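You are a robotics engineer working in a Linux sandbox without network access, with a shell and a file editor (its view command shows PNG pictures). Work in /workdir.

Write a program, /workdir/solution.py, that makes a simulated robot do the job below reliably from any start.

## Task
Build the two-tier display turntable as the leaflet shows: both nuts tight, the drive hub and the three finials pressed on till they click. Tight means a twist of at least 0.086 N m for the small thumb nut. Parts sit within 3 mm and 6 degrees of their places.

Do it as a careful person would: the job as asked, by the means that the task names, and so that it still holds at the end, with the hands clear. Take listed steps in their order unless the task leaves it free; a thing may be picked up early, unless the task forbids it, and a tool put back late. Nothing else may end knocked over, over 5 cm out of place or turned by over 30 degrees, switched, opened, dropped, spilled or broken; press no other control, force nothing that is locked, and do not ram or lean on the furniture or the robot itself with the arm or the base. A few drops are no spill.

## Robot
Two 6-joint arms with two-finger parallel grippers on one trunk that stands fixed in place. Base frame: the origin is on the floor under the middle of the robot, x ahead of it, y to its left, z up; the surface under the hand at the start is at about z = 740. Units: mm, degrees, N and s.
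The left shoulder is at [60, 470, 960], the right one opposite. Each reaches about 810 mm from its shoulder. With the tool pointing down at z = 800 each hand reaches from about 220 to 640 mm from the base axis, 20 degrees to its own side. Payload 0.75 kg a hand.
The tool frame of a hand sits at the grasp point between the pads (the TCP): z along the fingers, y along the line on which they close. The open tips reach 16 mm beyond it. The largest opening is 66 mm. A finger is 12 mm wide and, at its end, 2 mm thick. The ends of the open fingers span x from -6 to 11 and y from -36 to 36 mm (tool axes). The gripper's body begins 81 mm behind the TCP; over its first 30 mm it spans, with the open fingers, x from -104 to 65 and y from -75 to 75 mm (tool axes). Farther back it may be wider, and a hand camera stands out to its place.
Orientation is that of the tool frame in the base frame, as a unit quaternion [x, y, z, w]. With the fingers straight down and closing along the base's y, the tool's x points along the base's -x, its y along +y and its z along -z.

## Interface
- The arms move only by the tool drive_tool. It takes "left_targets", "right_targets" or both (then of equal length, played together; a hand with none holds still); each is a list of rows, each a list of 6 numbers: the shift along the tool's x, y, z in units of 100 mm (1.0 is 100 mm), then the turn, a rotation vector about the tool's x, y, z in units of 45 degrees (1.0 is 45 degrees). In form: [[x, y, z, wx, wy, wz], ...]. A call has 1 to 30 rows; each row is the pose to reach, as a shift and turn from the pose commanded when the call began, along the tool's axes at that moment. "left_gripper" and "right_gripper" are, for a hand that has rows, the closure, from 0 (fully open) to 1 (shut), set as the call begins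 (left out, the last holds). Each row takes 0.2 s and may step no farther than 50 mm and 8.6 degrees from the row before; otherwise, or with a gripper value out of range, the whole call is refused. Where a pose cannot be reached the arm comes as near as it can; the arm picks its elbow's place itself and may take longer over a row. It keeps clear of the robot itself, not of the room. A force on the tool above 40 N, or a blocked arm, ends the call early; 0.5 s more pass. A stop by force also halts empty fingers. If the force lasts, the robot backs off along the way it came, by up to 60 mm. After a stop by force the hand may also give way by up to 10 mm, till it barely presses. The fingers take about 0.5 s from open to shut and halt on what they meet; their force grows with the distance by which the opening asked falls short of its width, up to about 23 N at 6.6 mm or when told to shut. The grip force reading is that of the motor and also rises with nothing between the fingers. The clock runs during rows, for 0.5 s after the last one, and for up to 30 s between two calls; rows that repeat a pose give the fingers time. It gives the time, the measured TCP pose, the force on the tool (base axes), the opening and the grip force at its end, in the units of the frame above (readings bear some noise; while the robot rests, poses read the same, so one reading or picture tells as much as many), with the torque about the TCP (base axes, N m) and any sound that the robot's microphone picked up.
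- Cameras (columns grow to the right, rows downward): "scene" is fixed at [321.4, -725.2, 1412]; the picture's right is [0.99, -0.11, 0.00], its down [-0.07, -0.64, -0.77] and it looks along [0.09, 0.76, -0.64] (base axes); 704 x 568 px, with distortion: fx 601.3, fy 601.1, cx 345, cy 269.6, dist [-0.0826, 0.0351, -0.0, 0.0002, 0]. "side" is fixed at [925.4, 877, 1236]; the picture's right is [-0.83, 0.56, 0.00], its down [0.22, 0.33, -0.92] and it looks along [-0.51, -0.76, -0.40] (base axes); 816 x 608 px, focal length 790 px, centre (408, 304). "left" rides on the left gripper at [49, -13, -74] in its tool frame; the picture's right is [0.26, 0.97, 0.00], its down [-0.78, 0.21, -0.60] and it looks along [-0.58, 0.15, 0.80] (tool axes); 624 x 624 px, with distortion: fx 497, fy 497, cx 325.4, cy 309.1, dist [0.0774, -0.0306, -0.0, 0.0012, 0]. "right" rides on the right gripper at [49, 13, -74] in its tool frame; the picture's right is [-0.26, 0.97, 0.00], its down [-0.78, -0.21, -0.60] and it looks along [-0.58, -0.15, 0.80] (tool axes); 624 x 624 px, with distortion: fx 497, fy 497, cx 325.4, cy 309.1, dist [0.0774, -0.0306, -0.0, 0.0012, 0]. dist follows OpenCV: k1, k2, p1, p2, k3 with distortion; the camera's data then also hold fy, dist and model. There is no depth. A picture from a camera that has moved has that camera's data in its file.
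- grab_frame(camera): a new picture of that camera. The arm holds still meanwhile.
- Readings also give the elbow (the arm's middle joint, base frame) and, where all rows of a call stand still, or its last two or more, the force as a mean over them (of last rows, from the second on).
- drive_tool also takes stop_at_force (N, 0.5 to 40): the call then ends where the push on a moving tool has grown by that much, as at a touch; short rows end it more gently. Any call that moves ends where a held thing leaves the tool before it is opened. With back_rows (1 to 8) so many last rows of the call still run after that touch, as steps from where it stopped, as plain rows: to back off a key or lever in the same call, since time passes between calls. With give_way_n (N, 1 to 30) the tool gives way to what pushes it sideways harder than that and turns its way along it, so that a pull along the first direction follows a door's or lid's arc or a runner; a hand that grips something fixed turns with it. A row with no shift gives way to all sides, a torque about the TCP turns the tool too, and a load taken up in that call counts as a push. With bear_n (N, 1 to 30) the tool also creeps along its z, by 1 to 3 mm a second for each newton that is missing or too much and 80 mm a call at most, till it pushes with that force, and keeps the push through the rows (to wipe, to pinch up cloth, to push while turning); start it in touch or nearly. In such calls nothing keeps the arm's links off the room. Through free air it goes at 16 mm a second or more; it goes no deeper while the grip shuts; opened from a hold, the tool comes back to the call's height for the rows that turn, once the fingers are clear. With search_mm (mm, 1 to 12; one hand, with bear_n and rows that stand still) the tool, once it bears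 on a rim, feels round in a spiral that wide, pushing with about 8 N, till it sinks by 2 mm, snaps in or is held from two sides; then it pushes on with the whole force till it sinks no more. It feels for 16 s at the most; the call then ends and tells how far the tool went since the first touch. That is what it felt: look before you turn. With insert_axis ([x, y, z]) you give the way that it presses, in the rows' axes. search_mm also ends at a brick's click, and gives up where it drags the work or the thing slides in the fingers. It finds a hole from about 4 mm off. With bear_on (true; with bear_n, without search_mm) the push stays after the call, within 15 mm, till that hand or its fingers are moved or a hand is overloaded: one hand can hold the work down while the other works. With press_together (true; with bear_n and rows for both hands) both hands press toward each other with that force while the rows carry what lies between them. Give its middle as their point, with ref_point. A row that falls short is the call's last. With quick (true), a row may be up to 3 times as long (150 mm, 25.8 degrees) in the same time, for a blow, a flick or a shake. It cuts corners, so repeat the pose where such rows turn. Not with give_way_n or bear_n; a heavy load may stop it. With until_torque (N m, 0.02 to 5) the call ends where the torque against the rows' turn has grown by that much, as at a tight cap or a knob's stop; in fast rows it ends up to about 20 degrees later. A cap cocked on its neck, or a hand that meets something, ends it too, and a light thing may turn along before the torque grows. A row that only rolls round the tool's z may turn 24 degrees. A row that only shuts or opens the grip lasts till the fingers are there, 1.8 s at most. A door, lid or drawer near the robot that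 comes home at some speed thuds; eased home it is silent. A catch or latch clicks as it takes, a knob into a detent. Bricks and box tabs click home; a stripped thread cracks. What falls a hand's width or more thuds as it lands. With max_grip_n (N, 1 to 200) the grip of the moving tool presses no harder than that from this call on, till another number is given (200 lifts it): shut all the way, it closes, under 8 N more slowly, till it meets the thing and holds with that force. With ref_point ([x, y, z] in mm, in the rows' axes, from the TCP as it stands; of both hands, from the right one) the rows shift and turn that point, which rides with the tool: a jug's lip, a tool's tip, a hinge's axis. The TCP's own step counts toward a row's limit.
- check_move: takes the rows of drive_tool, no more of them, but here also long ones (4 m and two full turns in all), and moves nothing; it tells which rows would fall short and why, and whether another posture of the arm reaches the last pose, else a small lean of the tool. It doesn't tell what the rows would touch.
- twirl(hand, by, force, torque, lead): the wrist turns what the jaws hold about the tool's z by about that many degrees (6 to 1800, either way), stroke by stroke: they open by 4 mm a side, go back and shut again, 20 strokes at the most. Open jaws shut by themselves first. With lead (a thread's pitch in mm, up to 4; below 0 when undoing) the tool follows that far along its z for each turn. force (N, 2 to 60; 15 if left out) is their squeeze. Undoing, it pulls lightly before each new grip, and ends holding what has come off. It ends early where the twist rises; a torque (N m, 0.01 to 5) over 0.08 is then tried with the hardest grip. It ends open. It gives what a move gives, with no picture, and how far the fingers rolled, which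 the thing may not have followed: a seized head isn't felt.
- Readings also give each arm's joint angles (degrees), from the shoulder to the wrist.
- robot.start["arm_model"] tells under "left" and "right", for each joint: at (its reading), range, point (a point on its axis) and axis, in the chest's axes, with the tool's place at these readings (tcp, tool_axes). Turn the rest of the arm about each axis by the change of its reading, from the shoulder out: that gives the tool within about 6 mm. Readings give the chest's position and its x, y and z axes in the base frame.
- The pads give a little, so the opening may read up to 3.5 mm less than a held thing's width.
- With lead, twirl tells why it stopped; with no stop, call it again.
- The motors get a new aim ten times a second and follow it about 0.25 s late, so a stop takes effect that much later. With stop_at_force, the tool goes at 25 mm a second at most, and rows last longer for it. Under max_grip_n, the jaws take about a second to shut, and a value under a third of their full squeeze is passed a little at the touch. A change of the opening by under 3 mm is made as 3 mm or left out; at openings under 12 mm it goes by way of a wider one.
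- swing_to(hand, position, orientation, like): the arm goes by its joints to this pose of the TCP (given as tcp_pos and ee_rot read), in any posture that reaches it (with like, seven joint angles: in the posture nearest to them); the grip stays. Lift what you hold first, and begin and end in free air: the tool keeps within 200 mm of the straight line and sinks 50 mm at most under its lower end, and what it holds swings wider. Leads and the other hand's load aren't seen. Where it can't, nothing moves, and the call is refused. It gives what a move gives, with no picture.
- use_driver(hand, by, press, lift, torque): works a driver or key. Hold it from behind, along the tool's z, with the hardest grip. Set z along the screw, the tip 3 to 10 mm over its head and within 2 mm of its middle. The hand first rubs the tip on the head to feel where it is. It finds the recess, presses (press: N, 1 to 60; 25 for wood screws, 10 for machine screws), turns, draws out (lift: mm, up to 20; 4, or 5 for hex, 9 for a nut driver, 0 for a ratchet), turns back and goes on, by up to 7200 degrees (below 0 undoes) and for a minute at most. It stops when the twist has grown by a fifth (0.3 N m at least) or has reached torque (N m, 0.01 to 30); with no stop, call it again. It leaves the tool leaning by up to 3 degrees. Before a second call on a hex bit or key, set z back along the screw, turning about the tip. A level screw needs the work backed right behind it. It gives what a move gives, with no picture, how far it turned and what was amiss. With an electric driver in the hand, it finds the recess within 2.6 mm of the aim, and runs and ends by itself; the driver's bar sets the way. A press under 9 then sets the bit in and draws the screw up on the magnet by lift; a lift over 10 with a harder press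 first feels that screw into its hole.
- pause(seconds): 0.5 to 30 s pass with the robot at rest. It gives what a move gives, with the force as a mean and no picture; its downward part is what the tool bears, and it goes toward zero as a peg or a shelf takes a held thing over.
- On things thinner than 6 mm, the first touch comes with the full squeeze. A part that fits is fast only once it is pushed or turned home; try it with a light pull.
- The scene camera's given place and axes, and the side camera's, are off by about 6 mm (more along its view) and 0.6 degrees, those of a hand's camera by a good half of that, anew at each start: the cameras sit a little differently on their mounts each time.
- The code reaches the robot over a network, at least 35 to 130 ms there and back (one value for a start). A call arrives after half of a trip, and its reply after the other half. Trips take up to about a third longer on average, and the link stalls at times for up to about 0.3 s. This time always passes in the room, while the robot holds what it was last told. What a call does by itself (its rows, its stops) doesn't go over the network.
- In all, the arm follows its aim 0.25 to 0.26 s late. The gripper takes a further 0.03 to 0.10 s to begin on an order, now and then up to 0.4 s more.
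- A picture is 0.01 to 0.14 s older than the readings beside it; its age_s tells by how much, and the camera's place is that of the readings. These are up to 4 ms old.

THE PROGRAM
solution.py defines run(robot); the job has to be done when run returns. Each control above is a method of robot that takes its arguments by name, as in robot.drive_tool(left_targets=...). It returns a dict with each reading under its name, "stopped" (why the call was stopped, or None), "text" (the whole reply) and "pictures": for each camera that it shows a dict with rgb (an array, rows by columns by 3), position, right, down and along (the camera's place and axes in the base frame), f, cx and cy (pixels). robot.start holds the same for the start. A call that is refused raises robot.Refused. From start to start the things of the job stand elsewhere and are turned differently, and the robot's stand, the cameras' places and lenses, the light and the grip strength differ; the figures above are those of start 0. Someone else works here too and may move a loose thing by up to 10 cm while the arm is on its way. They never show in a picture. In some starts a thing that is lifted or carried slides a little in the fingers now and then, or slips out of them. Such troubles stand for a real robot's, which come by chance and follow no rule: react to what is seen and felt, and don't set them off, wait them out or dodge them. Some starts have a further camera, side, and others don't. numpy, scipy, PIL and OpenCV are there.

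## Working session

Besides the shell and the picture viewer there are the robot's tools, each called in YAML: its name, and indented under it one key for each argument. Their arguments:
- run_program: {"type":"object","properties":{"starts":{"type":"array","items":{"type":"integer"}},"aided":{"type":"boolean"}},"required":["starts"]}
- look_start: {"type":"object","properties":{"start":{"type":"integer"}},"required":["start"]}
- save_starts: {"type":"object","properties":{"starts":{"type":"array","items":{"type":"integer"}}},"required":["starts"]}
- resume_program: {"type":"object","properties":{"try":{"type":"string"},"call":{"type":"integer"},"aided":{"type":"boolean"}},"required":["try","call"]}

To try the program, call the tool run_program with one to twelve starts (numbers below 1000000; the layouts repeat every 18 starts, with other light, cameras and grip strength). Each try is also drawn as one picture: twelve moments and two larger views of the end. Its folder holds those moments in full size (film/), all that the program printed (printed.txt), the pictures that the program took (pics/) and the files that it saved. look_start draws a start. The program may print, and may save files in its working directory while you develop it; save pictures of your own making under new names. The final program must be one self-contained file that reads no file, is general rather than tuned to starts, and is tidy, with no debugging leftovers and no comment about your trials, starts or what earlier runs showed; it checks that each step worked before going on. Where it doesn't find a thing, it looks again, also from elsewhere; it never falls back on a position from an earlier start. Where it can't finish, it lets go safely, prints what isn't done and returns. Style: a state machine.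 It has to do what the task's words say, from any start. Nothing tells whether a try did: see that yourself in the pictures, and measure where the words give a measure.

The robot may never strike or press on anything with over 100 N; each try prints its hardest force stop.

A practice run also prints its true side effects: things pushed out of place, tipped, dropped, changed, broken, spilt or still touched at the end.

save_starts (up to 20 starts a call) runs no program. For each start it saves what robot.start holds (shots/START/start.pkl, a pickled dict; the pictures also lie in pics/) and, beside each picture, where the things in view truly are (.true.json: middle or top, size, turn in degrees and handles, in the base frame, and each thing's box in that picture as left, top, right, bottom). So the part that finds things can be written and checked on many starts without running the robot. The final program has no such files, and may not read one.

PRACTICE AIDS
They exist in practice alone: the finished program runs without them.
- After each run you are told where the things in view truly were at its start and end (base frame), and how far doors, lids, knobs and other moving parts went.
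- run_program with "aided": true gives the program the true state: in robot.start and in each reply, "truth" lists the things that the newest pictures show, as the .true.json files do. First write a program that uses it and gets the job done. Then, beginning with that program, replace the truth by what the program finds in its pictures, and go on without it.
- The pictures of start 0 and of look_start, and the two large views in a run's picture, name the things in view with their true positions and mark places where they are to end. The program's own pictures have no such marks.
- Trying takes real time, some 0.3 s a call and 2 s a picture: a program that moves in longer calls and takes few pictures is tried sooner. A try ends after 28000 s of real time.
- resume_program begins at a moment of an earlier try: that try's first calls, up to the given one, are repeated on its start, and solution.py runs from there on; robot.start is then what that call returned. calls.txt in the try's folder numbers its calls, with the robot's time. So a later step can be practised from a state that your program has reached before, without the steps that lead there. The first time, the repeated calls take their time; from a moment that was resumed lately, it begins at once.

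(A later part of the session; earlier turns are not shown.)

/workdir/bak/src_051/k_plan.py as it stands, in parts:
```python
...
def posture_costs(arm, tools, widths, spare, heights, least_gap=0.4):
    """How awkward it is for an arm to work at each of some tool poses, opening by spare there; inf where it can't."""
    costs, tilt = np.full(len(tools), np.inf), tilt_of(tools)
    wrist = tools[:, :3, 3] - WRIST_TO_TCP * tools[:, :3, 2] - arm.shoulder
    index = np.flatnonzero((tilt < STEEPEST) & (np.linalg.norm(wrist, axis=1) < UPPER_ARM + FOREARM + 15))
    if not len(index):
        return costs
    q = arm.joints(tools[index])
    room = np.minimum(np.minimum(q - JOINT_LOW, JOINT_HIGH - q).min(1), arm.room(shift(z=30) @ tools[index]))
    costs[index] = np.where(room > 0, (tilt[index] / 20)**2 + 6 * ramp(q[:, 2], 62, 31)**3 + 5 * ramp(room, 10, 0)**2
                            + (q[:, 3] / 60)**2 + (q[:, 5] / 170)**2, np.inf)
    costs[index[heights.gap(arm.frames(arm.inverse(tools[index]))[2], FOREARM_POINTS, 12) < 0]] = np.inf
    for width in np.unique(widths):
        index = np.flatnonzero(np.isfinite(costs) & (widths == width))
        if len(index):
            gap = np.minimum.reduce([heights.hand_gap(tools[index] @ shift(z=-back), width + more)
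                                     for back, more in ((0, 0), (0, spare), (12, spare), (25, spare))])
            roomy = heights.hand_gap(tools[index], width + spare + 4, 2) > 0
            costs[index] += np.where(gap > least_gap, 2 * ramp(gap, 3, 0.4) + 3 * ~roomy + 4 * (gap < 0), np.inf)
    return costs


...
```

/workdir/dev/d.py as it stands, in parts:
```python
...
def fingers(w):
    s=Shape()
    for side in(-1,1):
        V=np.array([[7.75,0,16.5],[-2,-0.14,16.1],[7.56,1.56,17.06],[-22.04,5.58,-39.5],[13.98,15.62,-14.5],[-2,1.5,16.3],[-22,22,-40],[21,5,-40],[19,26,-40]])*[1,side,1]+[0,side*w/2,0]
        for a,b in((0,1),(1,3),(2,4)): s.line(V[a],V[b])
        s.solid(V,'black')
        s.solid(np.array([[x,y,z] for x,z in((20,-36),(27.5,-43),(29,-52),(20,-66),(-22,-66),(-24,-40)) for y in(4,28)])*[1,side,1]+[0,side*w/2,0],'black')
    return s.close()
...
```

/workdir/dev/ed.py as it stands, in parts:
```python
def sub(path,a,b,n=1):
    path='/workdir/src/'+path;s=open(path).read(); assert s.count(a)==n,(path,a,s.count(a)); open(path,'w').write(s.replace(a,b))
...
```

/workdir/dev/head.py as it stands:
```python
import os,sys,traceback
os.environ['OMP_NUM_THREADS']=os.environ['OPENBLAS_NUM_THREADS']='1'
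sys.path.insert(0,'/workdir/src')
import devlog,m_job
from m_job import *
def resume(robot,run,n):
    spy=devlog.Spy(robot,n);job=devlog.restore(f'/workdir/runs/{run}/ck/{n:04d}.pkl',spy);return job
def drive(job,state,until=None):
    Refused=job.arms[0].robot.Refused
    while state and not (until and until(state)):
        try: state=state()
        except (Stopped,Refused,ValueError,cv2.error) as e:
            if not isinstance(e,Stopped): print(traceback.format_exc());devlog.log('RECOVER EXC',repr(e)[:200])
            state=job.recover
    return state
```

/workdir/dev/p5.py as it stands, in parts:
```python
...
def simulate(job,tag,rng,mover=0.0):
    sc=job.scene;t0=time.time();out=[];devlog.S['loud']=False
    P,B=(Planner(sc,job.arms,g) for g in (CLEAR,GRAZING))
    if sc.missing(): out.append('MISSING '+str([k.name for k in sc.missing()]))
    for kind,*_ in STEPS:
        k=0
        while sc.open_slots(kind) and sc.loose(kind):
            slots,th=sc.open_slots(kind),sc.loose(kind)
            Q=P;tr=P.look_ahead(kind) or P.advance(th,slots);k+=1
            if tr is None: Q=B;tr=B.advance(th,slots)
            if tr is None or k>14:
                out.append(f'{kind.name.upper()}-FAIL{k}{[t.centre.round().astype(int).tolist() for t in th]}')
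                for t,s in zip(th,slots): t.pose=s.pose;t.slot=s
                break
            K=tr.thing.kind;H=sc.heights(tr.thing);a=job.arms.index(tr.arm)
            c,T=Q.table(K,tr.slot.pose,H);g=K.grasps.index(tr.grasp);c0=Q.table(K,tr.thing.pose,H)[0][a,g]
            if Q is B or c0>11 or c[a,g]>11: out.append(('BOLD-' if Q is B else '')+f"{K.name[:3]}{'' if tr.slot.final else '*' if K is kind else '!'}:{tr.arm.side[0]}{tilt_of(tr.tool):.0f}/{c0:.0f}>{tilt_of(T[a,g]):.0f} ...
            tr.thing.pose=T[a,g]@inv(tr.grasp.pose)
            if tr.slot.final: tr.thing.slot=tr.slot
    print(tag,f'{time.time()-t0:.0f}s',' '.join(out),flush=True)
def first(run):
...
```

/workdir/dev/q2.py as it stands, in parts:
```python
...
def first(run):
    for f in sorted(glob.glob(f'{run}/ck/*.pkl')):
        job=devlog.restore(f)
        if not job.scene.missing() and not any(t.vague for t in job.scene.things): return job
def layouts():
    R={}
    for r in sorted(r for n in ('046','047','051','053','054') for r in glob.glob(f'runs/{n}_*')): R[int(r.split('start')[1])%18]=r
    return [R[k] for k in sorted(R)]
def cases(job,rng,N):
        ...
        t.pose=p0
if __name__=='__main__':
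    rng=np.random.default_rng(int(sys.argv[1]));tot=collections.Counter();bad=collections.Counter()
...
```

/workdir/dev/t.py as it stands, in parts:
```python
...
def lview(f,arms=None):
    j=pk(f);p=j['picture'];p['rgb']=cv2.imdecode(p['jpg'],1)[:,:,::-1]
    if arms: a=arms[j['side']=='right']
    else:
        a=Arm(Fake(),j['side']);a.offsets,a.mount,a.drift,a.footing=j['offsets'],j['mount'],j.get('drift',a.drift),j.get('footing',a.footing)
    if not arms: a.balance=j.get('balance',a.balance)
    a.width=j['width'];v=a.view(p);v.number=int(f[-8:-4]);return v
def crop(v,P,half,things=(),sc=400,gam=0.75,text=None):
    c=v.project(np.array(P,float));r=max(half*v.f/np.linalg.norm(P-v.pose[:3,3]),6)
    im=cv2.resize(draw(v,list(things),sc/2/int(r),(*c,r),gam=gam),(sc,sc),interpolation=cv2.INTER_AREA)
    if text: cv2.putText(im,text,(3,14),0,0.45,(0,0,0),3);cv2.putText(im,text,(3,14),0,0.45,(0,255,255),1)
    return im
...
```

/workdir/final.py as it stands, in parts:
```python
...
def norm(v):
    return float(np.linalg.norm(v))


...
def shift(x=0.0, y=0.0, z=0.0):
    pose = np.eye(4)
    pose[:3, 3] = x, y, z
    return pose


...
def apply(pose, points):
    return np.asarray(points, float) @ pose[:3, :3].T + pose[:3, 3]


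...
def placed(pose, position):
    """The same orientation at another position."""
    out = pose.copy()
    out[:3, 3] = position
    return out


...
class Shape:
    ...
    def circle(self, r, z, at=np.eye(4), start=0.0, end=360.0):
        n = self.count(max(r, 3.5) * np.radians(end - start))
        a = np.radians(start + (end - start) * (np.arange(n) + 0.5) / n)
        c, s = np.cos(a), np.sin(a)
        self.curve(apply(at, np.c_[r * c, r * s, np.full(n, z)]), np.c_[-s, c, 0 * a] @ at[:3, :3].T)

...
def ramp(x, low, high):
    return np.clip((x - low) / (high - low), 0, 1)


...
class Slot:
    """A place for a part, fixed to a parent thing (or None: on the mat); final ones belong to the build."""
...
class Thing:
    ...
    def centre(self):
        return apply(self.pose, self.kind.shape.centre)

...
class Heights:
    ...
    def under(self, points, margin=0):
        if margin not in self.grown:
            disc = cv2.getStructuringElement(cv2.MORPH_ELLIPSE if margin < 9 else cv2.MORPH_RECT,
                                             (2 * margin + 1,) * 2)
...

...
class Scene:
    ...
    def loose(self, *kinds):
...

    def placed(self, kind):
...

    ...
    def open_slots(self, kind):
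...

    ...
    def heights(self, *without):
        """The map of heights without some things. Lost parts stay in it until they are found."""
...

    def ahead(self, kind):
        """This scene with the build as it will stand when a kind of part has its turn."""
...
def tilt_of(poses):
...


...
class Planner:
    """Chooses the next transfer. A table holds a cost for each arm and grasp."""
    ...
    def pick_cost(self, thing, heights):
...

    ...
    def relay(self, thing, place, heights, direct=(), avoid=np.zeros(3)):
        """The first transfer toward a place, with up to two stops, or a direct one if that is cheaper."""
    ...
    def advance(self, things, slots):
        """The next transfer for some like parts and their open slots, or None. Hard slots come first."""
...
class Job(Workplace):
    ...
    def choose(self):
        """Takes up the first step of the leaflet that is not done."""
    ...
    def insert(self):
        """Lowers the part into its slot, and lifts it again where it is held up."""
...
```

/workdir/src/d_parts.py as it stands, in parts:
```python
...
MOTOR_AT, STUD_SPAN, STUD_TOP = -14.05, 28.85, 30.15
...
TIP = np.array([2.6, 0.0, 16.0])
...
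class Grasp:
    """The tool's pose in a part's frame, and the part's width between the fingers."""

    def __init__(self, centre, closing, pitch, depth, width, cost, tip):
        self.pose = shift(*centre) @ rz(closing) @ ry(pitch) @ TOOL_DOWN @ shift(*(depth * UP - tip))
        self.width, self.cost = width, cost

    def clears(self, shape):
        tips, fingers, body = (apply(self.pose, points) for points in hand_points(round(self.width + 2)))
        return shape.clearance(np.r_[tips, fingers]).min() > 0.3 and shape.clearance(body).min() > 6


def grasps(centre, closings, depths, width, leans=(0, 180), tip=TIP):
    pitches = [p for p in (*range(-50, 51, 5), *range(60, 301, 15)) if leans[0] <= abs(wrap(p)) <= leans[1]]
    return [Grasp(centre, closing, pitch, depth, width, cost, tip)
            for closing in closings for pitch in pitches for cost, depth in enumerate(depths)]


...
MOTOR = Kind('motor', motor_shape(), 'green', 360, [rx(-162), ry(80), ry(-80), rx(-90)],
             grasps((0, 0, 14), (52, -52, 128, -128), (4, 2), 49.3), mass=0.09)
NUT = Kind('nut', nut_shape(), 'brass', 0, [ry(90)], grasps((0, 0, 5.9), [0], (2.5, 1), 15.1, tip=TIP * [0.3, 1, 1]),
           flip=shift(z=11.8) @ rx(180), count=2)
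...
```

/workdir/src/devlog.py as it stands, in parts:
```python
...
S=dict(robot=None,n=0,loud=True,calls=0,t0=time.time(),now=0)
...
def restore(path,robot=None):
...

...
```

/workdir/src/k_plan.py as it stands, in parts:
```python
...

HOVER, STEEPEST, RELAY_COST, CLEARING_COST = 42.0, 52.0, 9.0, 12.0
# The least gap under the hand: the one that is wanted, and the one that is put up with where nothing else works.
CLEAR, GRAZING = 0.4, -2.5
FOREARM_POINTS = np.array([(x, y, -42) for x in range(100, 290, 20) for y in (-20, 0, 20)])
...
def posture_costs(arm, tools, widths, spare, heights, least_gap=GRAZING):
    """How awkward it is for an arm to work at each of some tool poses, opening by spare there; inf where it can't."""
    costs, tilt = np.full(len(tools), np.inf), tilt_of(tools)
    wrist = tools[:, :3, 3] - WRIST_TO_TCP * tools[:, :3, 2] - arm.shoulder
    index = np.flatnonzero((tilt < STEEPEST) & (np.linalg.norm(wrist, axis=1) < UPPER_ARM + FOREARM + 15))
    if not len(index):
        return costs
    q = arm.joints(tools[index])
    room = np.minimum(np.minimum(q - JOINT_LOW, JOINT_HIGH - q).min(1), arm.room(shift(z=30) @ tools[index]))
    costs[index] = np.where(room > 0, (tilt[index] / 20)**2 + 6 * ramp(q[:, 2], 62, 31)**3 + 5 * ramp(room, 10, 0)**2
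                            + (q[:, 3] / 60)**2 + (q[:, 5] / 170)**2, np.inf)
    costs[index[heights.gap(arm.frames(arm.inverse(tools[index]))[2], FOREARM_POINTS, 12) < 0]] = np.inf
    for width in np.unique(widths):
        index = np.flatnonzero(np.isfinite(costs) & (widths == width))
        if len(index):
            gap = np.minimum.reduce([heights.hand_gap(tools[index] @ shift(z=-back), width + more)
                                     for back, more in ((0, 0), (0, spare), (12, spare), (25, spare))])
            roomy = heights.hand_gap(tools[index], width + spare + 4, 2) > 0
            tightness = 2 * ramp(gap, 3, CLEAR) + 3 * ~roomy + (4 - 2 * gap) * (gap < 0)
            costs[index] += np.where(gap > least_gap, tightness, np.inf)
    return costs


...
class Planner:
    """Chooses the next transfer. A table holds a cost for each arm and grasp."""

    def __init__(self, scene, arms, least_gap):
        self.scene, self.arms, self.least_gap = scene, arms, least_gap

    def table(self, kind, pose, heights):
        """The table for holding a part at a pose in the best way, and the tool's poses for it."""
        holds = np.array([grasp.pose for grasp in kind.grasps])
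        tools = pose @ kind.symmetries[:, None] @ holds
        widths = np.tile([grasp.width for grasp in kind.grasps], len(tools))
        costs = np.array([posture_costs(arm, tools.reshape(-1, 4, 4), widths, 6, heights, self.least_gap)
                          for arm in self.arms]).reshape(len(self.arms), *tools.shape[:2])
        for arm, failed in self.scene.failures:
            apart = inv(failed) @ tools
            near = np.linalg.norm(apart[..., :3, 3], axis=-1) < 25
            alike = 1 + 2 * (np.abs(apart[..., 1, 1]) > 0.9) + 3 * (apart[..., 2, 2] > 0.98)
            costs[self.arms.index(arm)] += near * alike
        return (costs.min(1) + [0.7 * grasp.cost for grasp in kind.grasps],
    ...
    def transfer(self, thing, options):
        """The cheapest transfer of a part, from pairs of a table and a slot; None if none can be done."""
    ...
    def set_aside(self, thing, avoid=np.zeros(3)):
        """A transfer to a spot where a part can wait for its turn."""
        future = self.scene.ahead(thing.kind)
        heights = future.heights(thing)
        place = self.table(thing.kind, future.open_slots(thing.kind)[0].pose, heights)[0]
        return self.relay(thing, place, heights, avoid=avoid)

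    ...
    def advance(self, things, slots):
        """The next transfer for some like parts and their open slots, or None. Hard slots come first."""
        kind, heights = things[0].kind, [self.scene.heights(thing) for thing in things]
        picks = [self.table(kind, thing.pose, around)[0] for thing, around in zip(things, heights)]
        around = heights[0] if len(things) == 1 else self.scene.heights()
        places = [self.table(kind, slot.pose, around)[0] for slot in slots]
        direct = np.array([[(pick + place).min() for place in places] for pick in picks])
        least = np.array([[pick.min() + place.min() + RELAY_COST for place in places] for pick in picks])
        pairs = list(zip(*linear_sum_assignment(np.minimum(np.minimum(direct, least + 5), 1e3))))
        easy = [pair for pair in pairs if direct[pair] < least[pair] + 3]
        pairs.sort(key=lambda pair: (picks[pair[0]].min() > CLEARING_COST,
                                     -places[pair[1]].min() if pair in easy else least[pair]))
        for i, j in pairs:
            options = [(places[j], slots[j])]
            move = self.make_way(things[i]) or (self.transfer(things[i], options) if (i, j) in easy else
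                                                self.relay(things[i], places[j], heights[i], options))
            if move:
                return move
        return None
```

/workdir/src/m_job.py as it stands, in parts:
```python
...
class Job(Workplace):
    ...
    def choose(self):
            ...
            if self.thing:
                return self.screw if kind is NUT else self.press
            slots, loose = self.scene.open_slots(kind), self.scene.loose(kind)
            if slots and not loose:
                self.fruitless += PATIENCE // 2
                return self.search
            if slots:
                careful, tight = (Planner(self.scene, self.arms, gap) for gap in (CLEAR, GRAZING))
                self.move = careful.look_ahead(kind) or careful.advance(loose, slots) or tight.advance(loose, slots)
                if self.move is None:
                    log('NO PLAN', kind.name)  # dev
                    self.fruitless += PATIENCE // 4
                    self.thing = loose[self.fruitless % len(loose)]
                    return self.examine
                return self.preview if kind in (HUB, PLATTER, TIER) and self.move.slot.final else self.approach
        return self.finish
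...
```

```bash
cd /workdir; export OMP_NUM_THREADS=1; cat > dev/q3.py <<'E'
"""map of where a part can be grasped: q3.py KIND layout..."""
from q2 import *
import d_parts,k_plan
K=getattr(d_parts,sys.argv[1]);ims=[];rng=np.random.default_rng(0)
for L in sys.argv[2:]:
    job=first(layouts()[int(L)]);sc=job.scene;t=sc.loose(K)[0];p0,c=t.pose,t.centre
    others=[o for o in sc.loose(*PARTS) if o is not t];H=sc.ahead(K).heights(t,*others)
    im=cv2.cvtColor(np.clip((H.map-730)*1.5+40,0,255).astype(np.uint8),cv2.COLOR_GRAY2BGR);b=sc.ground.base[:3,3];P=Planner(sc,job.arms,GRAZING);n=0
    for x in np.arange(b[0]-195,b[0]+200,15):
        for y in np.arange(b[1]-420,b[1]+300,15):
            t.pose=shift(x,y,sc.floor)@rz(rng.uniform(0,360))@K.rests[0]
            if H.under(apply(t.pose,K.skin),4).max()>sc.floor+1: continue
            if min(norm((t.centre-a.shoulder)[:2]) for a in job.arms)<600 and norm((t.centre-b)[:2])>170: continue
            cost=P.pick_cost(t,H);n+=np.isinf(cost)
            cv2.circle(im,(int(y+900),int(x+100)),4,(0,0,255) if np.isinf(cost) else (0,200,255) if cost>12 else (0,200,0),-1)
    print(L,n)
    im=im[350:900,int(b[1])+900-450:int(b[1])+900+330][::-1,::-1];ims.append(im)
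cv2.imwrite('/tmp/q3.png',np.vstack([np.hstack(ims[i:i+2]) for i in range(0,len(ims),2)]))
E
time python dev/q3.py FINIAL 16 13 15 0
```

```text
16 73
13 126
15 74
0 44
real	0m47.320s
user	0m46.826s
sys	0m0.248s
```

View /tmp/q3.png

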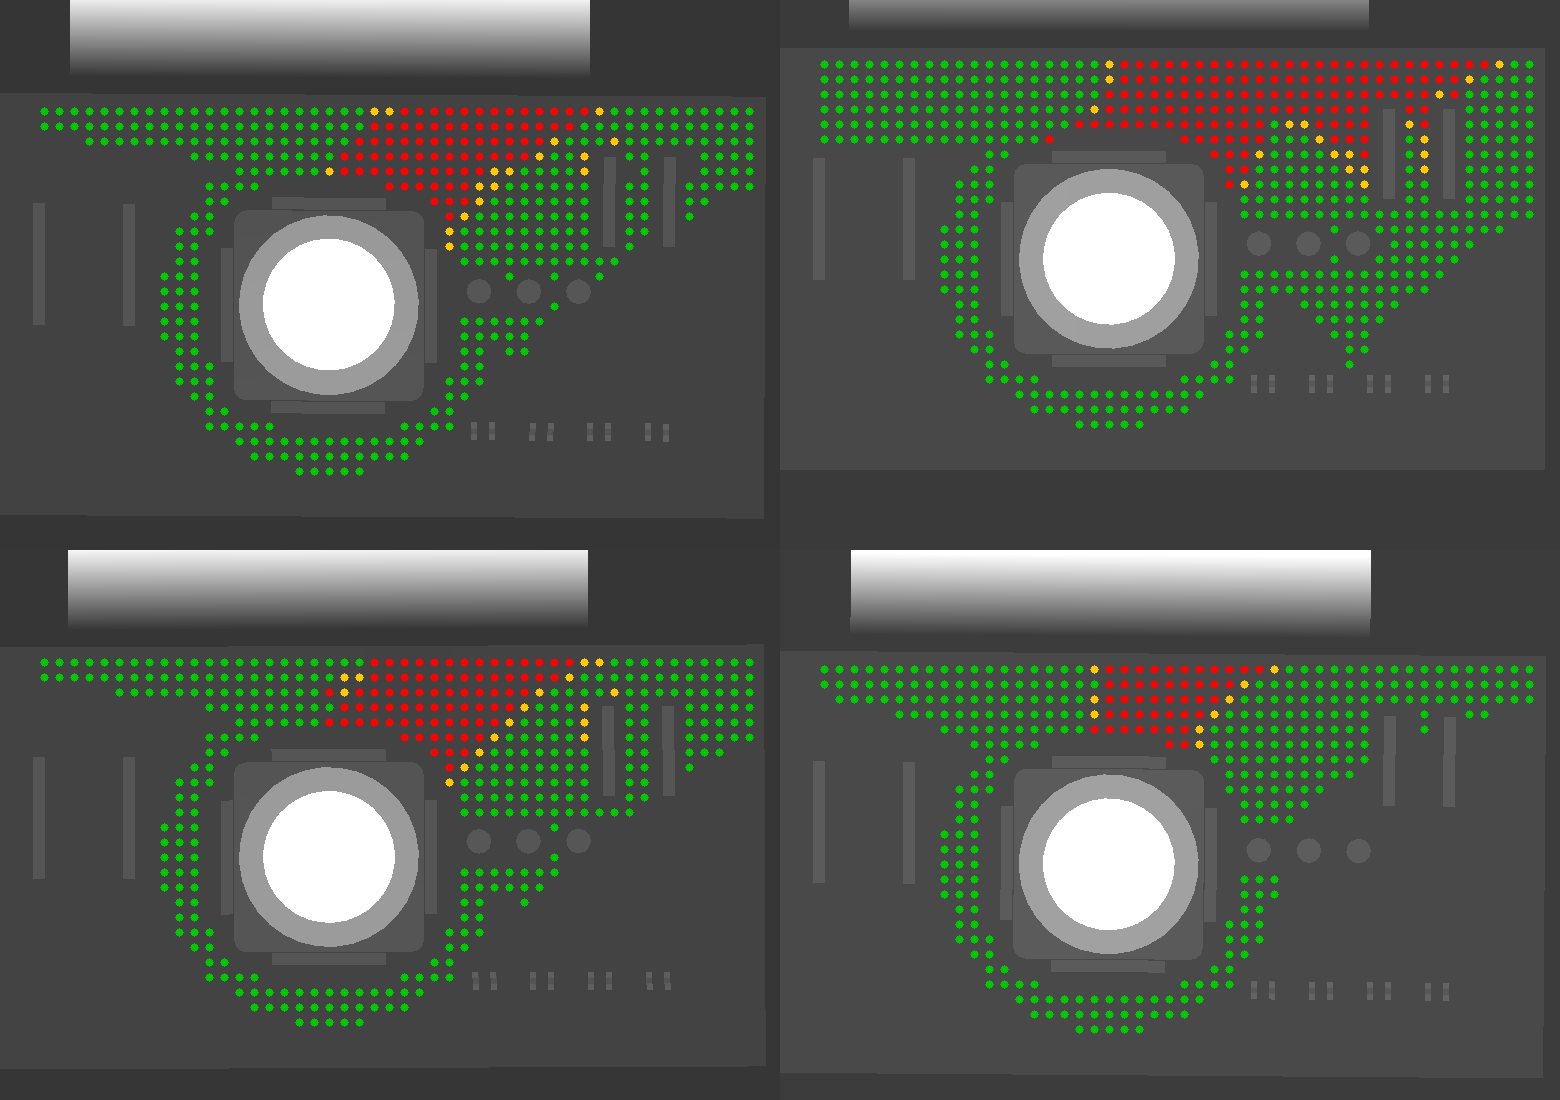

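```bash
cd /workdir; export OMP_NUM_THREADS=1; ls runs/057_start99/dbg | head -12; cat > dev/q4.py <<'E'
from t import *
job=devlog.restore('runs/057_start99/ck/0062.pkl');m=job.scene.all(MOTOR)[0]
fs=[f for f in sorted(glob.glob('runs/057_start99/views/*.pkl')) if 62<int(f[-8:-4])<76]
ims=[crop(lview(f,job.arms),apply(m.pose,[0,7,22]),36,(),500) for f in fs[:2]]
job=devlog.restore('runs/057_start99/ck/0090.pkl');m=job.scene.all(MOTOR)[0]
fs=[f for f in sorted(glob.glob('runs/057_start99/views/*.pkl')) if 90<int(f[-8:-4])<105]
ims+=[crop(lview(f,job.arms),apply(m.pose,[0,7,22]),36,(),500) for f in fs[1:2]]
cv2.imwrite('/tmp/a.png',np.hstack(ims))
E
python dev/q4.py
```

```text
0066_relocate.jpg
0069_relocate.jpg
0078_held.jpg
0083_held.jpg
0093_relocate.jpg
0096_relocate.jpg
0107_anchor.jpg
0107_held.jpg
0110_anchor.jpg
0110_held.jpg
0125_anchor.jpg
0125_gauge.jpg
```

View /tmp/a.png

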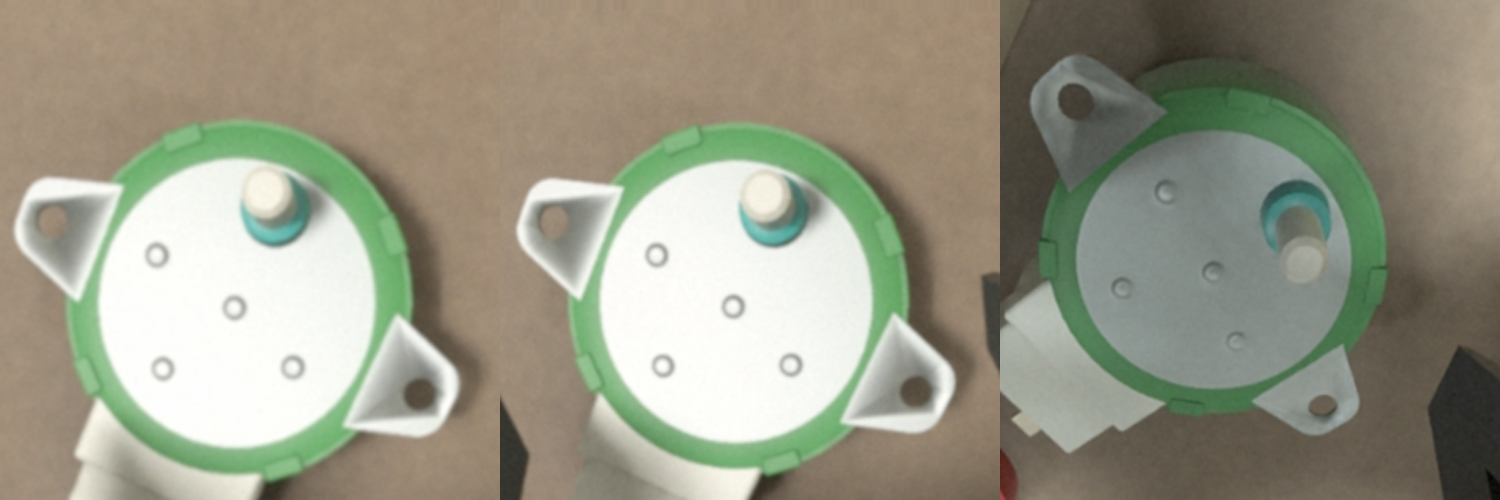

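```bash
cd /workdir; export OMP_NUM_THREADS=1; cat dev/ed.py; grep -n "least_gap\|Planner(\|\.grasps\|grasp\.cost\|grasp\.width" src/*.py
```

```text
def sub(path,a,b,n=1):
    path='/workdir/src/'+path;s=open(path).read(); assert s.count(a)==n,(path,a,s.count(a)); open(path,'w').write(s.replace(a,b))
def between(path,a,b,new):
    path='/workdir/src/'+path;s=open(path).read(); i=s.index(a); j=s.index(b,i) if b else len(s); open(path,'w').write(s[:i]+new+s[j:])
src/d_parts.py:222:        self.grasps = [grasp for grasp in holds if grasp.clears(shape)]
src/k_plan.py:33:        return self.held is not None and abs(self.arm.width + 1 - self.grasp.width) < 2.5
src/k_plan.py:40:def posture_costs(arm, tools, widths, spare, heights, least_gap=GRAZING):
src/k_plan.py:59:            costs[index] += np.where(gap > least_gap, tightness, np.inf)
src/k_plan.py:76:    costs = posture_costs(arm, tools, move.grasp.width, 4, heights)
src/k_plan.py:96:    def __init__(self, scene, arms, least_gap):
src/k_plan.py:97:        self.scene, self.arms, self.least_gap = scene, arms, least_gap
src/k_plan.py:101:        holds = np.array([grasp.pose for grasp in kind.grasps])
src/k_plan.py:103:        widths = np.tile([grasp.width for grasp in kind.grasps], len(tools))
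src/k_plan.py:104:        costs = np.array([posture_costs(arm, tools.reshape(-1, 4, 4), widths, 6, heights, self.least_gap)
src/k_plan.py:111:        return (costs.min(1) + [0.7 * grasp.cost for grasp in kind.grasps],
src/k_plan.py:126:        return Transfer(thing, self.arms[a], thing.kind.grasps[g], tools[a, g], slot)
src/m_job.py:110:                careful, tight = (Planner(self.scene, self.arms, gap) for gap in (CLEAR, GRAZING))
src/m_job.py:173:        opening = widest_opening(self.scene.heights(thing), move.tool, move.grasp.width)
src/m_job.py:201:        log('gripped', arm.width, move.grasp.width)  # dev
src/m_job.py:225:            arm.jaws(widest_opening(self.scene.heights(move.thing), arm.pose, move.grasp.width))
```

```bash
cd /workdir; export OMP_NUM_THREADS=1; cp -r src bak/src_056; cat > dev/e1.py <<'E'
from ed import *
sub('d_parts.py','''    """The tool's pose in a part's frame, and the part's width between the fingers."""

    def __init__(self, centre, closing, pitch, depth, width, cost, tip):''','''    """The tool's pose in a part's frame, and the part's width between the fingers.

    A makeshift grasp only serves to fetch a part that can't be taken otherwise.
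    """

    def __init__(self, centre, closing, pitch, depth, width, cost, tip, makeshift):''')
sub('d_parts.py','self.width, self.cost = width, cost','self.width, self.cost, self.makeshift = width, cost, makeshift')
sub('d_parts.py','leans=(0, 180), tip=TIP):','leans=(0, 180), tip=TIP, makeshift=False):')
sub('d_parts.py','[Grasp(centre, closing, pitch, depth, width, cost, tip)','[Grasp(centre, closing, pitch, depth, width, cost, tip, makeshift)')
sub('d_parts.py','''(4, 2), 49.3), mass=0.09)''','''(4, 2), 49.3)
             + grasps((0, -MOTOR_AT, 30.5), range(0, 360, 12), [3], 7, (25, 50), makeshift=True), mass=0.09)''')
sub('k_plan.py','''    """Chooses the next transfer. A table holds a cost for each arm and grasp."""

    def __init__(self, scene, arms, least_gap):
        self.scene, self.arms, self.least_gap = scene, arms, least_gap

    def table(self, kind, pose, heights):
        """The table for holding a part at a pose in the best way, and the tool's poses for it."""''','''    """Chooses the next transfer. A table holds a cost for each arm and grasp.

    A bold planner puts up with makeshift grasps and with a hand that grazes things.
    """

    def __init__(self, scene, arms, bold):
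        self.scene, self.arms, self.bold, self.least_gap = scene, arms, bold, GRAZING if bold else CLEAR

    def table(self, kind, pose, heights, final=False):
        """The table for holding a part at a pose in the best way, and the tool's poses for it."""''')
sub('k_plan.py','''        return (costs.min(1) + [0.7 * grasp.cost for grasp in kind.grasps],
                tools[costs.argmin(1), np.arange(len(holds))])''','''        own = [np.inf if grasp.makeshift and (final or not self.bold) else 0.7 * grasp.cost for grasp in kind.grasps]
        return costs.min(1) + own, tools[costs.argmin(1), np.arange(len(holds))]''')
sub('k_plan.py','future.open_slots(thing.kind)[0].pose, heights)[0]','future.open_slots(thing.kind)[0].pose, heights, True)[0]')
sub('k_plan.py','self.table(kind, slot.pose, around)[0] for slot in slots','self.table(kind, slot.pose, around, True)[0] for slot in slots')
sub('m_job.py','''careful, tight = (Planner(self.scene, self.arms, gap) for gap in (CLEAR, GRAZING))''','''careful, bold = Planner(self.scene, self.arms, False), Planner(self.scene, self.arms, True)''')
sub('m_job.py','tight.advance','bold.advance')
E
python dev/e1.py; sed -i 's/job.arms,GRAZING)/job.arms,True)/' dev/q2.py dev/q3.py; sed -i 's/for g in (CLEAR,GRAZING))/for g in (False,True))/' dev/p5.py; time python dev/q3.py MOTOR 9 13 6 10
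```

```text
9 12
13 33
6 21
10 3
real	0m14.732s
user	0m14.529s
sys	0m0.181s
```

View /tmp/q3.png

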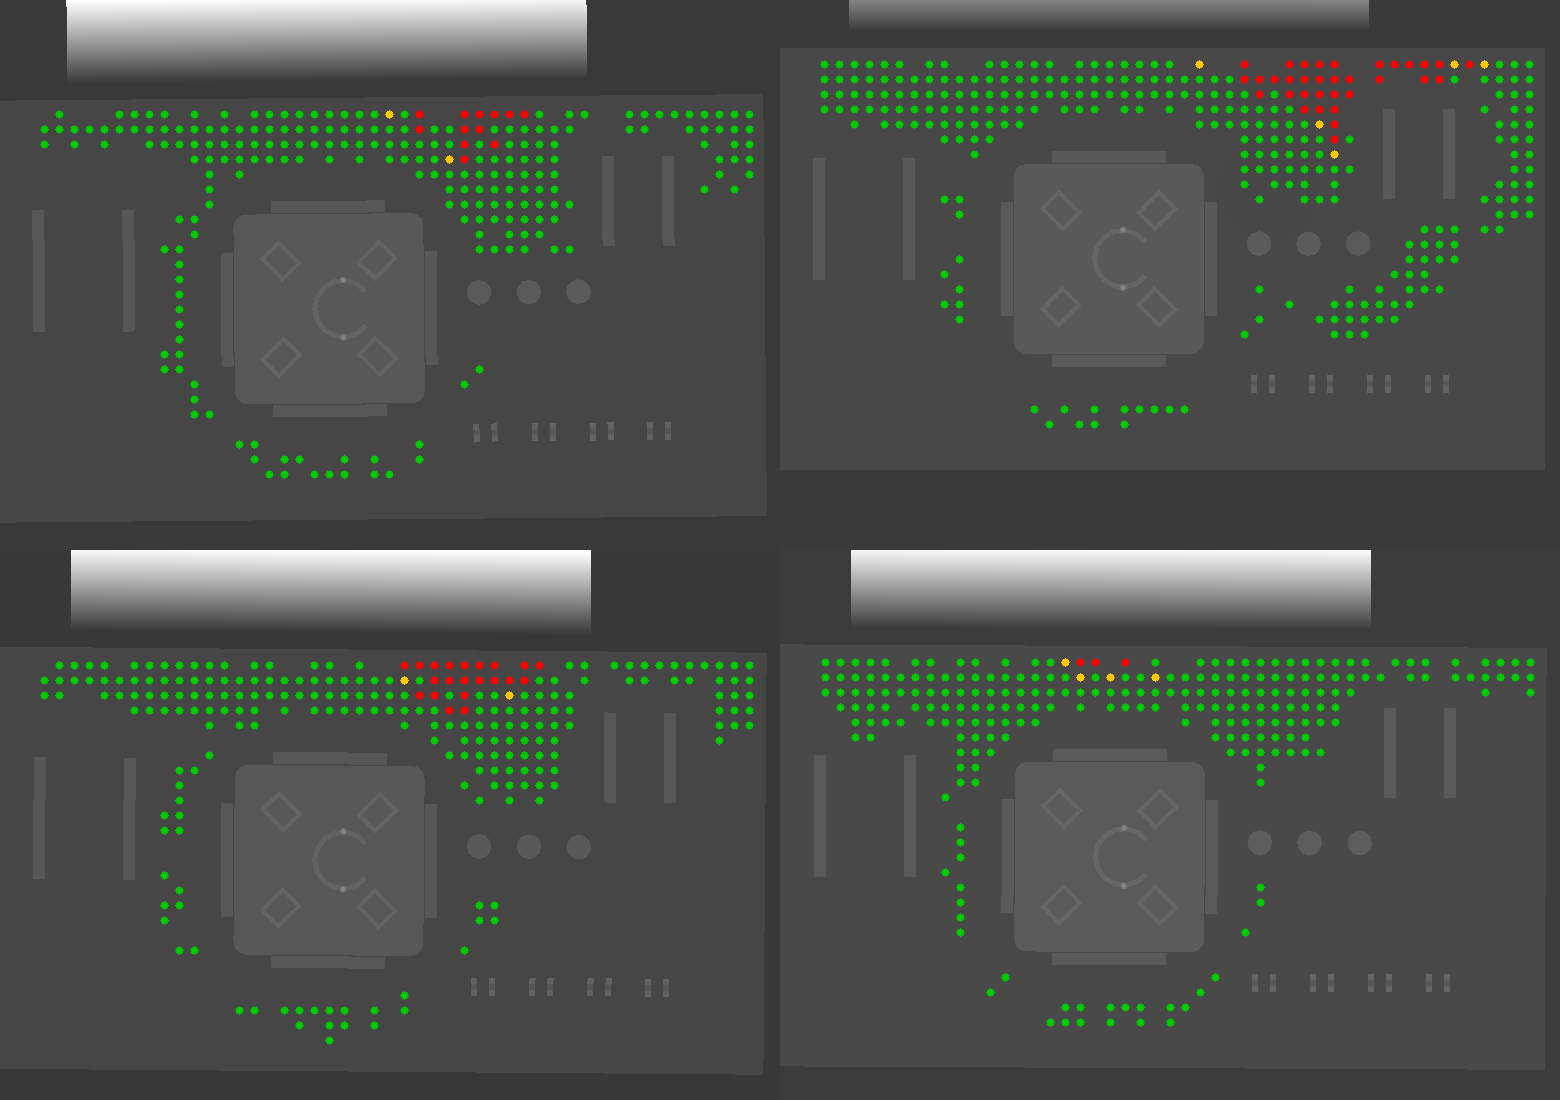

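```bash
cd /workdir; export OMP_NUM_THREADS=1; cat > dev/q5.py <<'E'
from q2 import *
def plan(job,kind):
    sc=job.scene;P,B=(Planner(sc,job.arms,g) for g in (False,True));out=[];saved=[(t,t.pose,t.slot) for t in sc.things];t0=time.time()
    for k in range(8):
        slots,th=sc.open_slots(kind),sc.loose(kind)
        if not slots: break
        Q=P;tr=P.advance(th,slots)
        if tr is None: Q=B;tr=B.advance(th,slots)
        if tr is None: out.append('FAIL');break
        K=tr.thing.kind;H=sc.heights(tr.thing);a=job.arms.index(tr.arm)
        c,T=Q.table(K,tr.slot.pose,H);g=K.grasps.index(tr.grasp);c0=Q.table(K,tr.thing.pose,H)[0][a,g]
        out.append(('BOLD-' if Q is B else '')+f"{K.name[:3]}{tr.grasp.width:.0f}{'' if tr.slot.final else '*'}:{tr.arm.side[0]}{tilt_of(tr.tool):.0f}/{c0:.0f}>{tilt_of(T[a,g]):.0f}/{c[a,g]:.0f}")
        tr.thing.pose=T[a,g]@inv(tr.grasp.pose)
        if tr.slot.final: tr.thing.slot=tr.slot
    for t,p,s in saved: t.pose,t.slot=p,s
    return ' '.join(out)+f' {time.time()-t0:.0f}s'
if __name__=='__main__':
    if sys.argv[1]=='0':
        job=devlog.restore('runs/057_start99/ck/0062.pkl');m=job.scene.all(MOTOR)[0];c=m.centre
        m.pose=shift(*(c+[77,54,0]))@rz(3)@shift(*-c)@m.pose
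        print('99:',plan(job,MOTOR),flush=True)
    rng=np.random.default_rng(5)
    for r in layouts()[int(sys.argv[1])::2]:
        job=first(r)
        for t in cases(job,rng,8):
            far=min(norm((t.centre-a.shoulder)[:2]) for a in job.arms)
            if t.kind is MOTOR and far>670: print(int(r.split('start')[1])%18,t.centre.round(),round(far),plan(job,MOTOR),flush=True)
E
timeout 560 python dev/q5.py 0 > /tmp/q0.txt & timeout 560 python dev/q5.py 1 > /tmp/q1.txt; wait; cat /tmp/q0.txt /tmp/q1.txt
```

```text
99: FAIL 29s
0 [ 666. -136.  770.] 692 BOLD-mot7*:r40/7>40/6 mot49*:l20/2>20/1 mot49:l5/0>5/1 23s
0 [641. -23. 770.] 733 BOLD-mot7*:l50/14>50/7 mot49:l5/0>5/1 17s
0 [ 666. -113.  770.] 704 BOLD-mot7*:r45/8>45/7 mot49*:l20/2>20/1 mot49:l5/0>5/1 23s
0 [672. -18. 770.] 761 FAIL 22s
0 [670. -16. 770.] 761 FAIL 23s
0 [ 654. -134.  770.] 682 mot49*:r35/6>35/5 mot49*:l20/3>20/1 mot49:l5/0>5/1 11s
2 [585.   6. 768.] 701 mot49*:l40/6>40/4 mot49:l5/0>5/0 6s
2 [600.  15. 768.] 706 mot49*:l35/6>35/3 mot49:l5/0>5/0 6s
2 [637. -53. 768.] 712 mot49*:r35/13>35/4 mot49:l15/1>15/2 7s
2 [613.  19. 768.] 713 mot49*:l40/6>40/5 mot49:l5/0>5/0 6s
2 [602.  39. 768.] 693 mot49*:l35/4>35/3 mot49:l5/0>5/0 6s
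2 [598.  -1. 768.] 714 mot49*:l40/6>40/5 mot49:l5/0>5/0 6s
2 [592. -10. 768.] 703 mot49*:l40/8>40/4 mot49:l5/0>5/0 6s
2 [596.  -7. 768.] 708 mot49*:l40/7>40/5 mot49:l5/0>5/0 6s
4 [610.  84. 765.] 671 mot49*:l25/5>25/2 mot49:l5/0>5/0 6s
6 [639. -72. 768.] 702 BOLD-mot7*:r45/7>45/6 mot49:l5/0>5/0 20s
6 [642. -23. 768.] 734 FAIL 27s
6 [652.  15. 768.] 747 BOLD-mot7*:l50/10>50/7 mot49:l5/0>5/0 20s
6 [642.  41. 768.] 723 mot49*:l50/12>50/7 mot49:l5/0>5/0 6s
6 [672.   4. 768.] 770 FAIL 26s
6 [657.   0. 768.] 760 FAIL 27s
6 [657. -23. 768.] 746 FAIL 26s
6 [671. -56. 768.] 739 FAIL 27s
8 [676.  77. 770.] 730 mot49*:l45/11>45/7 mot49:l5/0>5/0 6s
8 [678. 178. 770.] 683 mot49*:l35/4>35/4 mot49:l5/0>5/0 7s
10 [ 675. -167.  770.] 686 mot49*:r35/8>35/4 mot49:r15/1>15/1 8s
10 [ 673. -175.  770.] 680 mot49*:r35/7>35/4 mot49:r15/1>15/1 8s
10 [ 658. -125.  770.] 691 mot49*:r30/11>30/3 mot49:r15/1>15/1 7s
10 [639. -82. 770.] 697 mot49*:r35/8>35/4 mot49:r15/1>15/1 7s
14 [629.  87. 768.] 686 pil16*:l50/8>40/5 mot49*:l30/18>30/4 mot49:l10/3>10/1 9s
14 [662.  75. 768.] 720 BOLD-mot7*:l50/10>50/7 mot49:l5/0>5/0 21s
14 [685.  93. 768.] 730 FAIL 27s
3 [663.  57. 767.] 731 BOLD-mot7*:l45/9>45/6 mot49:l0/0>0/0 20s
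3 [683.  60. 767.] 746 FAIL 26s
3 [680. 208. 767.] 673 BOLD-mot7*:l30/2>30/3 mot49:l0/0>0/0 20s
3 [657.  81. 767.] 712 BOLD-mot7*:l40/6>40/4 mot49:l0/0>0/0 20s
5 [671. 125. 770.] 701 BOLD-mot7*:l35/5>35/4 mot49:l5/0>5/0 20s
5 [659. 114. 770.] 697 BOLD-mot7*:l35/4>35/4 mot49:l5/0>5/0 21s
5 [651. 153. 770.] 670 mot49*:l35/7>35/4 mot49:l5/0>5/0 7s
5 [661. 122. 770.] 694 BOLD-mot7*:l35/4>35/4 mot49:l5/0>5/0 21s
7 [689. 153. 768.] 705 mot49*:l35/4>35/4 mot49:l5/0>5/0 5s
7 [681. 142. 768.] 702 mot49*:l35/5>35/3 mot49:l5/0>5/0 6s
7 [686. 165. 768.] 696 mot49*:l35/4>35/3 mot49:l5/0>5/0 6s
7 [669. 156. 768.] 685 mot49*:l25/4>25/2 mot49:l5/0>5/0 6s
9 [654.  30. 768.] 740 FAIL 27s
9 [661. -12. 768.] 756 FAIL 27s
9 [637.  51. 768.] 713 BOLD-mot7*:l50/8>50/7 mot49:l0/0>0/0 21s
9 [645. -78. 768.] 704 mot49*:r35/9>35/5 mot49:l0/0>0/0 7s
9 [638.  -2. 768.] 744 FAIL 28s
9 [622. -53. 768.] 700 mot49*:r35/9>35/5 mot49:l0/0>0/0 7s
9 [670. -27. 768.] 754 FAIL 28s
9 [623.  39. 768.] 709 BOLD-mot7*:l45/8>45/6 mot49:l0/0>0/0 21s
13 [685.  60. 769.] 747 BOLD-mot7*:l45/8>45/6 mot49:l5/0>5/0 19s
13 [671.  84. 769.] 722 mot49*:l40/8>40/5 mot49:l5/0>5/0 6s
13 [673.  92. 769.] 720 mot49*:l40/7>40/5 mot49:l5/0>5/0 6s
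13 [688.  92. 769.] 733 mot49*:l45/8>45/7 mot49:l5/0>5/0 6s
13 [674.  57. 769.] 740 mot49*:l45/13>45/7 mot49:l5/0>5/0 6s
13 [696.  68. 769.] 752 BOLD-mot7*:l45/8>45/6 mot49:l5/0>5/0 19s
13 [674.  81. 769.] 727 mot49*:l40/8>40/5 mot49:l5/0>5/0 6s
13 [689.  45. 769.] 759 BOLD-mot7*:l45/11>45/5 mot49:l5/0>5/0 19s
```

```bash
cd /workdir; export OMP_NUM_THREADS=1; cat > dev/e2.py <<'E'
from ed import *
sub('d_parts.py','range(-50, 51, 5), *range(60','range(-55, 56, 5), *range(60')
sub('d_parts.py','''[3], 7, (25, 50), makeshift=True), mass=0.09)''','''[3], 7, (25, 60), makeshift=True)
             + grasps((0, -36, 10.5), (80, 90, 100, -80, -90, -100), [2], 24, (25, 60), makeshift=True), mass=0.09)''')
sub('k_plan.py','''HOVER, STEEPEST, RELAY_COST, CLEARING_COST = 42.0, 52.0, 9.0, 12.0
# The least gap under the hand: the one that is wanted, and the one that is put up with where nothing else works.
CLEAR, GRAZING = 0.4, -2.5''','''HOVER, RELAY_COST, CLEARING_COST = 42.0, 9.0, 12.0
# The hand's steepest tilt and the least gap under it: as wanted, and as put up with where nothing else works.
WANTED, BOLD = (52.0, 0.4), (62.0, -2.5)''')
sub('k_plan.py','heights, least_gap=GRAZING):','heights, bold=True):')
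sub('k_plan.py','''    costs, tilt = np.full(len(tools), np.inf), tilt_of(tools)
''','''    steepest, least_gap = BOLD if bold else WANTED
    costs, tilt = np.full(len(tools), np.inf), tilt_of(tools)
''')
sub('k_plan.py','tilt < STEEPEST','tilt < steepest')
sub('k_plan.py','ramp(gap, 3, CLEAR)','ramp(gap, 3, 0.4)')
sub('k_plan.py','self.scene, self.arms, self.bold, self.least_gap = scene, arms, bold, GRAZING if bold else CLEAR','self.scene, self.arms, self.bold = scene, arms, bold')
sub('k_plan.py','heights, self.least_gap)','heights, self.bold)')
E
python dev/e2.py; grep -n "STEEPEST\|GRAZING\|\bCLEAR\b" src/*.py; timeout 570 python dev/q5.py 0 > /tmp/q0.txt & timeout 570 python dev/q5.py 1 > /tmp/q1.txt; wait; grep "BOLD\|FAIL" /tmp/q0.txt /tmp/q1.txt -h
```

```text
99: BOLD-mot7*:l55/14>55/9 mot49:l0/0>0/0 23s
0 [ 666. -136.  770.] 692 BOLD-mot7*:r40/7>40/6 mot49*:l20/2>20/1 mot49:l5/0>5/1 25s
0 [641. -23. 770.] 733 BOLD-mot7*:l50/14>50/7 mot49:l5/0>5/1 20s
0 [ 666. -113.  770.] 704 BOLD-mot7*:r45/8>45/7 mot49*:l20/2>20/1 mot49:l5/0>5/1 25s
0 [672. -18. 770.] 761 FAIL 27s
0 [670. -16. 770.] 761 FAIL 27s
6 [639. -72. 768.] 702 BOLD-mot7*:r45/7>45/6 mot49:l5/0>5/0 22s
6 [642. -23. 768.] 734 BOLD-mot7*:l55/14>55/9 mot49:l5/0>5/0 20s
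6 [652.  15. 768.] 747 BOLD-mot7*:l50/10>50/7 mot49:l5/0>5/0 21s
6 [672.   4. 768.] 770 FAIL 28s
6 [657.   0. 768.] 760 BOLD-mot7*:l55/13>55/9 mot49:l5/0>5/0 21s
6 [657. -23. 768.] 746 FAIL 31s
6 [671. -56. 768.] 739 FAIL 31s
14 [662.  75. 768.] 720 BOLD-mot24*:l40/8>40/6 mot49:l5/0>5/0 23s
14 [685.  93. 768.] 730 BOLD-mot24*:l40/6>40/6 mot49:l0/1>0/0 23s
3 [663.  57. 767.] 731 BOLD-mot7*:l45/9>45/6 mot49:l0/0>0/0 23s
3 [683.  60. 767.] 746 BOLD-mot7*:l55/13>55/9 mot49:l0/0>0/0 22s
3 [680. 208. 767.] 673 BOLD-mot7*:l30/2>30/3 mot49:l0/0>0/0 23s
3 [657.  81. 767.] 712 BOLD-mot7*:l40/6>40/4 mot49:l0/0>0/0 23s
5 [671. 125. 770.] 701 BOLD-mot7*:l35/5>35/4 mot49:l5/0>5/0 23s
5 [659. 114. 770.] 697 BOLD-mot7*:l35/4>35/4 mot49:l5/0>5/0 23s
5 [661. 122. 770.] 694 BOLD-mot7*:l35/4>35/4 mot49:l5/0>5/0 24s
9 [654.  30. 768.] 740 FAIL 33s
9 [661. -12. 768.] 756 BOLD-pil16*:l55/9>35/4 BOLD-mot24*:r50/10>50/8 mot49:l0/0>0/0 42s
9 [637.  51. 768.] 713 BOLD-mot7*:l50/8>50/7 mot49:l0/0>0/0 23s
9 [638.  -2. 768.] 744 BOLD-pil16*:r40/5>50/8 BOLD-pil16*:l45/5>45/6 BOLD-mot24*:r45/12>45/6 mot49:l0/0>0/0 61s
9 [670. -27. 768.] 754 FAIL 35s
9 [623.  39. 768.] 709 BOLD-mot7*:l45/8>45/6 mot49:l0/0>0/0 24s
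13 [685.  60. 769.] 747 BOLD-mot7*:l45/8>45/6 mot49:l5/0>5/0 21s
13 [696.  68. 769.] 752 BOLD-mot7*:l45/8>45/6 mot49:l5/0>5/0 22s
13 [689.  45. 769.] 759 BOLD-mot7*:l45/11>45/5 mot49:l5/0>5/0 22s
```

```bash
cd /workdir; export OMP_NUM_THREADS=1; cat > dev/q6.py <<'E'
from q5 import *
job=devlog.restore('runs/057_start99/ck/0090.pkl');sc=job.scene;m=sc.all(MOTOR)[0]
for x,y,yaw in ((659,27,-73),(665,45,-125),(660,50,-128),(660,60,60),(670,50,-140)):
    m.pose=shift(x,y,sc.floor)@rz(yaw);print(x,y,yaw,plan(job,MOTOR),flush=True)
E
python dev/q6.py
```

```text
659 27 -73 BOLD-mot7*:l55/13>55/9 mot49:l0/0>0/0 23s
665 45 -125 BOLD-mot24*:l40/5>40/5 mot49:l0/0>0/0 25s
660 50 -128 BOLD-mot24*:l35/4>35/4 mot49:l0/0>0/0 26s
660 60 60 BOLD-mot7*:l40/5>40/5 mot49:l5/0>5/0 24s
670 50 -140 BOLD-mot24*:l40/6>40/4 mot49:l0/0>0/0 24s
```

```bash
cd /workdir; cat > solution.py <<'E'
import sys;sys.path.insert(0,'/workdir/dev')
from head import *
def run(robot):
    job=resume(robot,'057_start99',90);sc=job.scene
    back=lambda s:s==job.choose
    for x,y,yaw in ((665,45,-125),(660,60,60),(659,27,-73)):
        far=Slot(MOTOR,None,shift(x,y,sc.floor)@rz(yaw),0,False)
        for _ in range(4):
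            m=sc.all(MOTOR)[0];B=Planner(sc,job.arms,True);H=sc.heights(m)
            place=B.table(MOTOR,far.pose,H)[0]
            job.move=B.relay(m,place,H,[(place,far)])
            drive(job,job.approach,back)
            if norm((m.pose-far.pose)[:3,3])<20: break
        print('out',m.centre.round(),devlog.S['calls'])
        for _ in range(5):
            job.fruitless=0
            drive(job,job.choose(),back)
            if sc.all(MOTOR) and sc.all(MOTOR)[0].centre[0]<600 or sc.all(MOTOR) and sc.all(MOTOR)[0].centre[1]>200: break
        print('back',[m.centre.round() for m in sc.all(MOTOR)],devlog.S['calls'])
    drive(job,job.choose,lambda s:back(s) and sc.placed(MOTOR))
E
```

```text
(no output)
```

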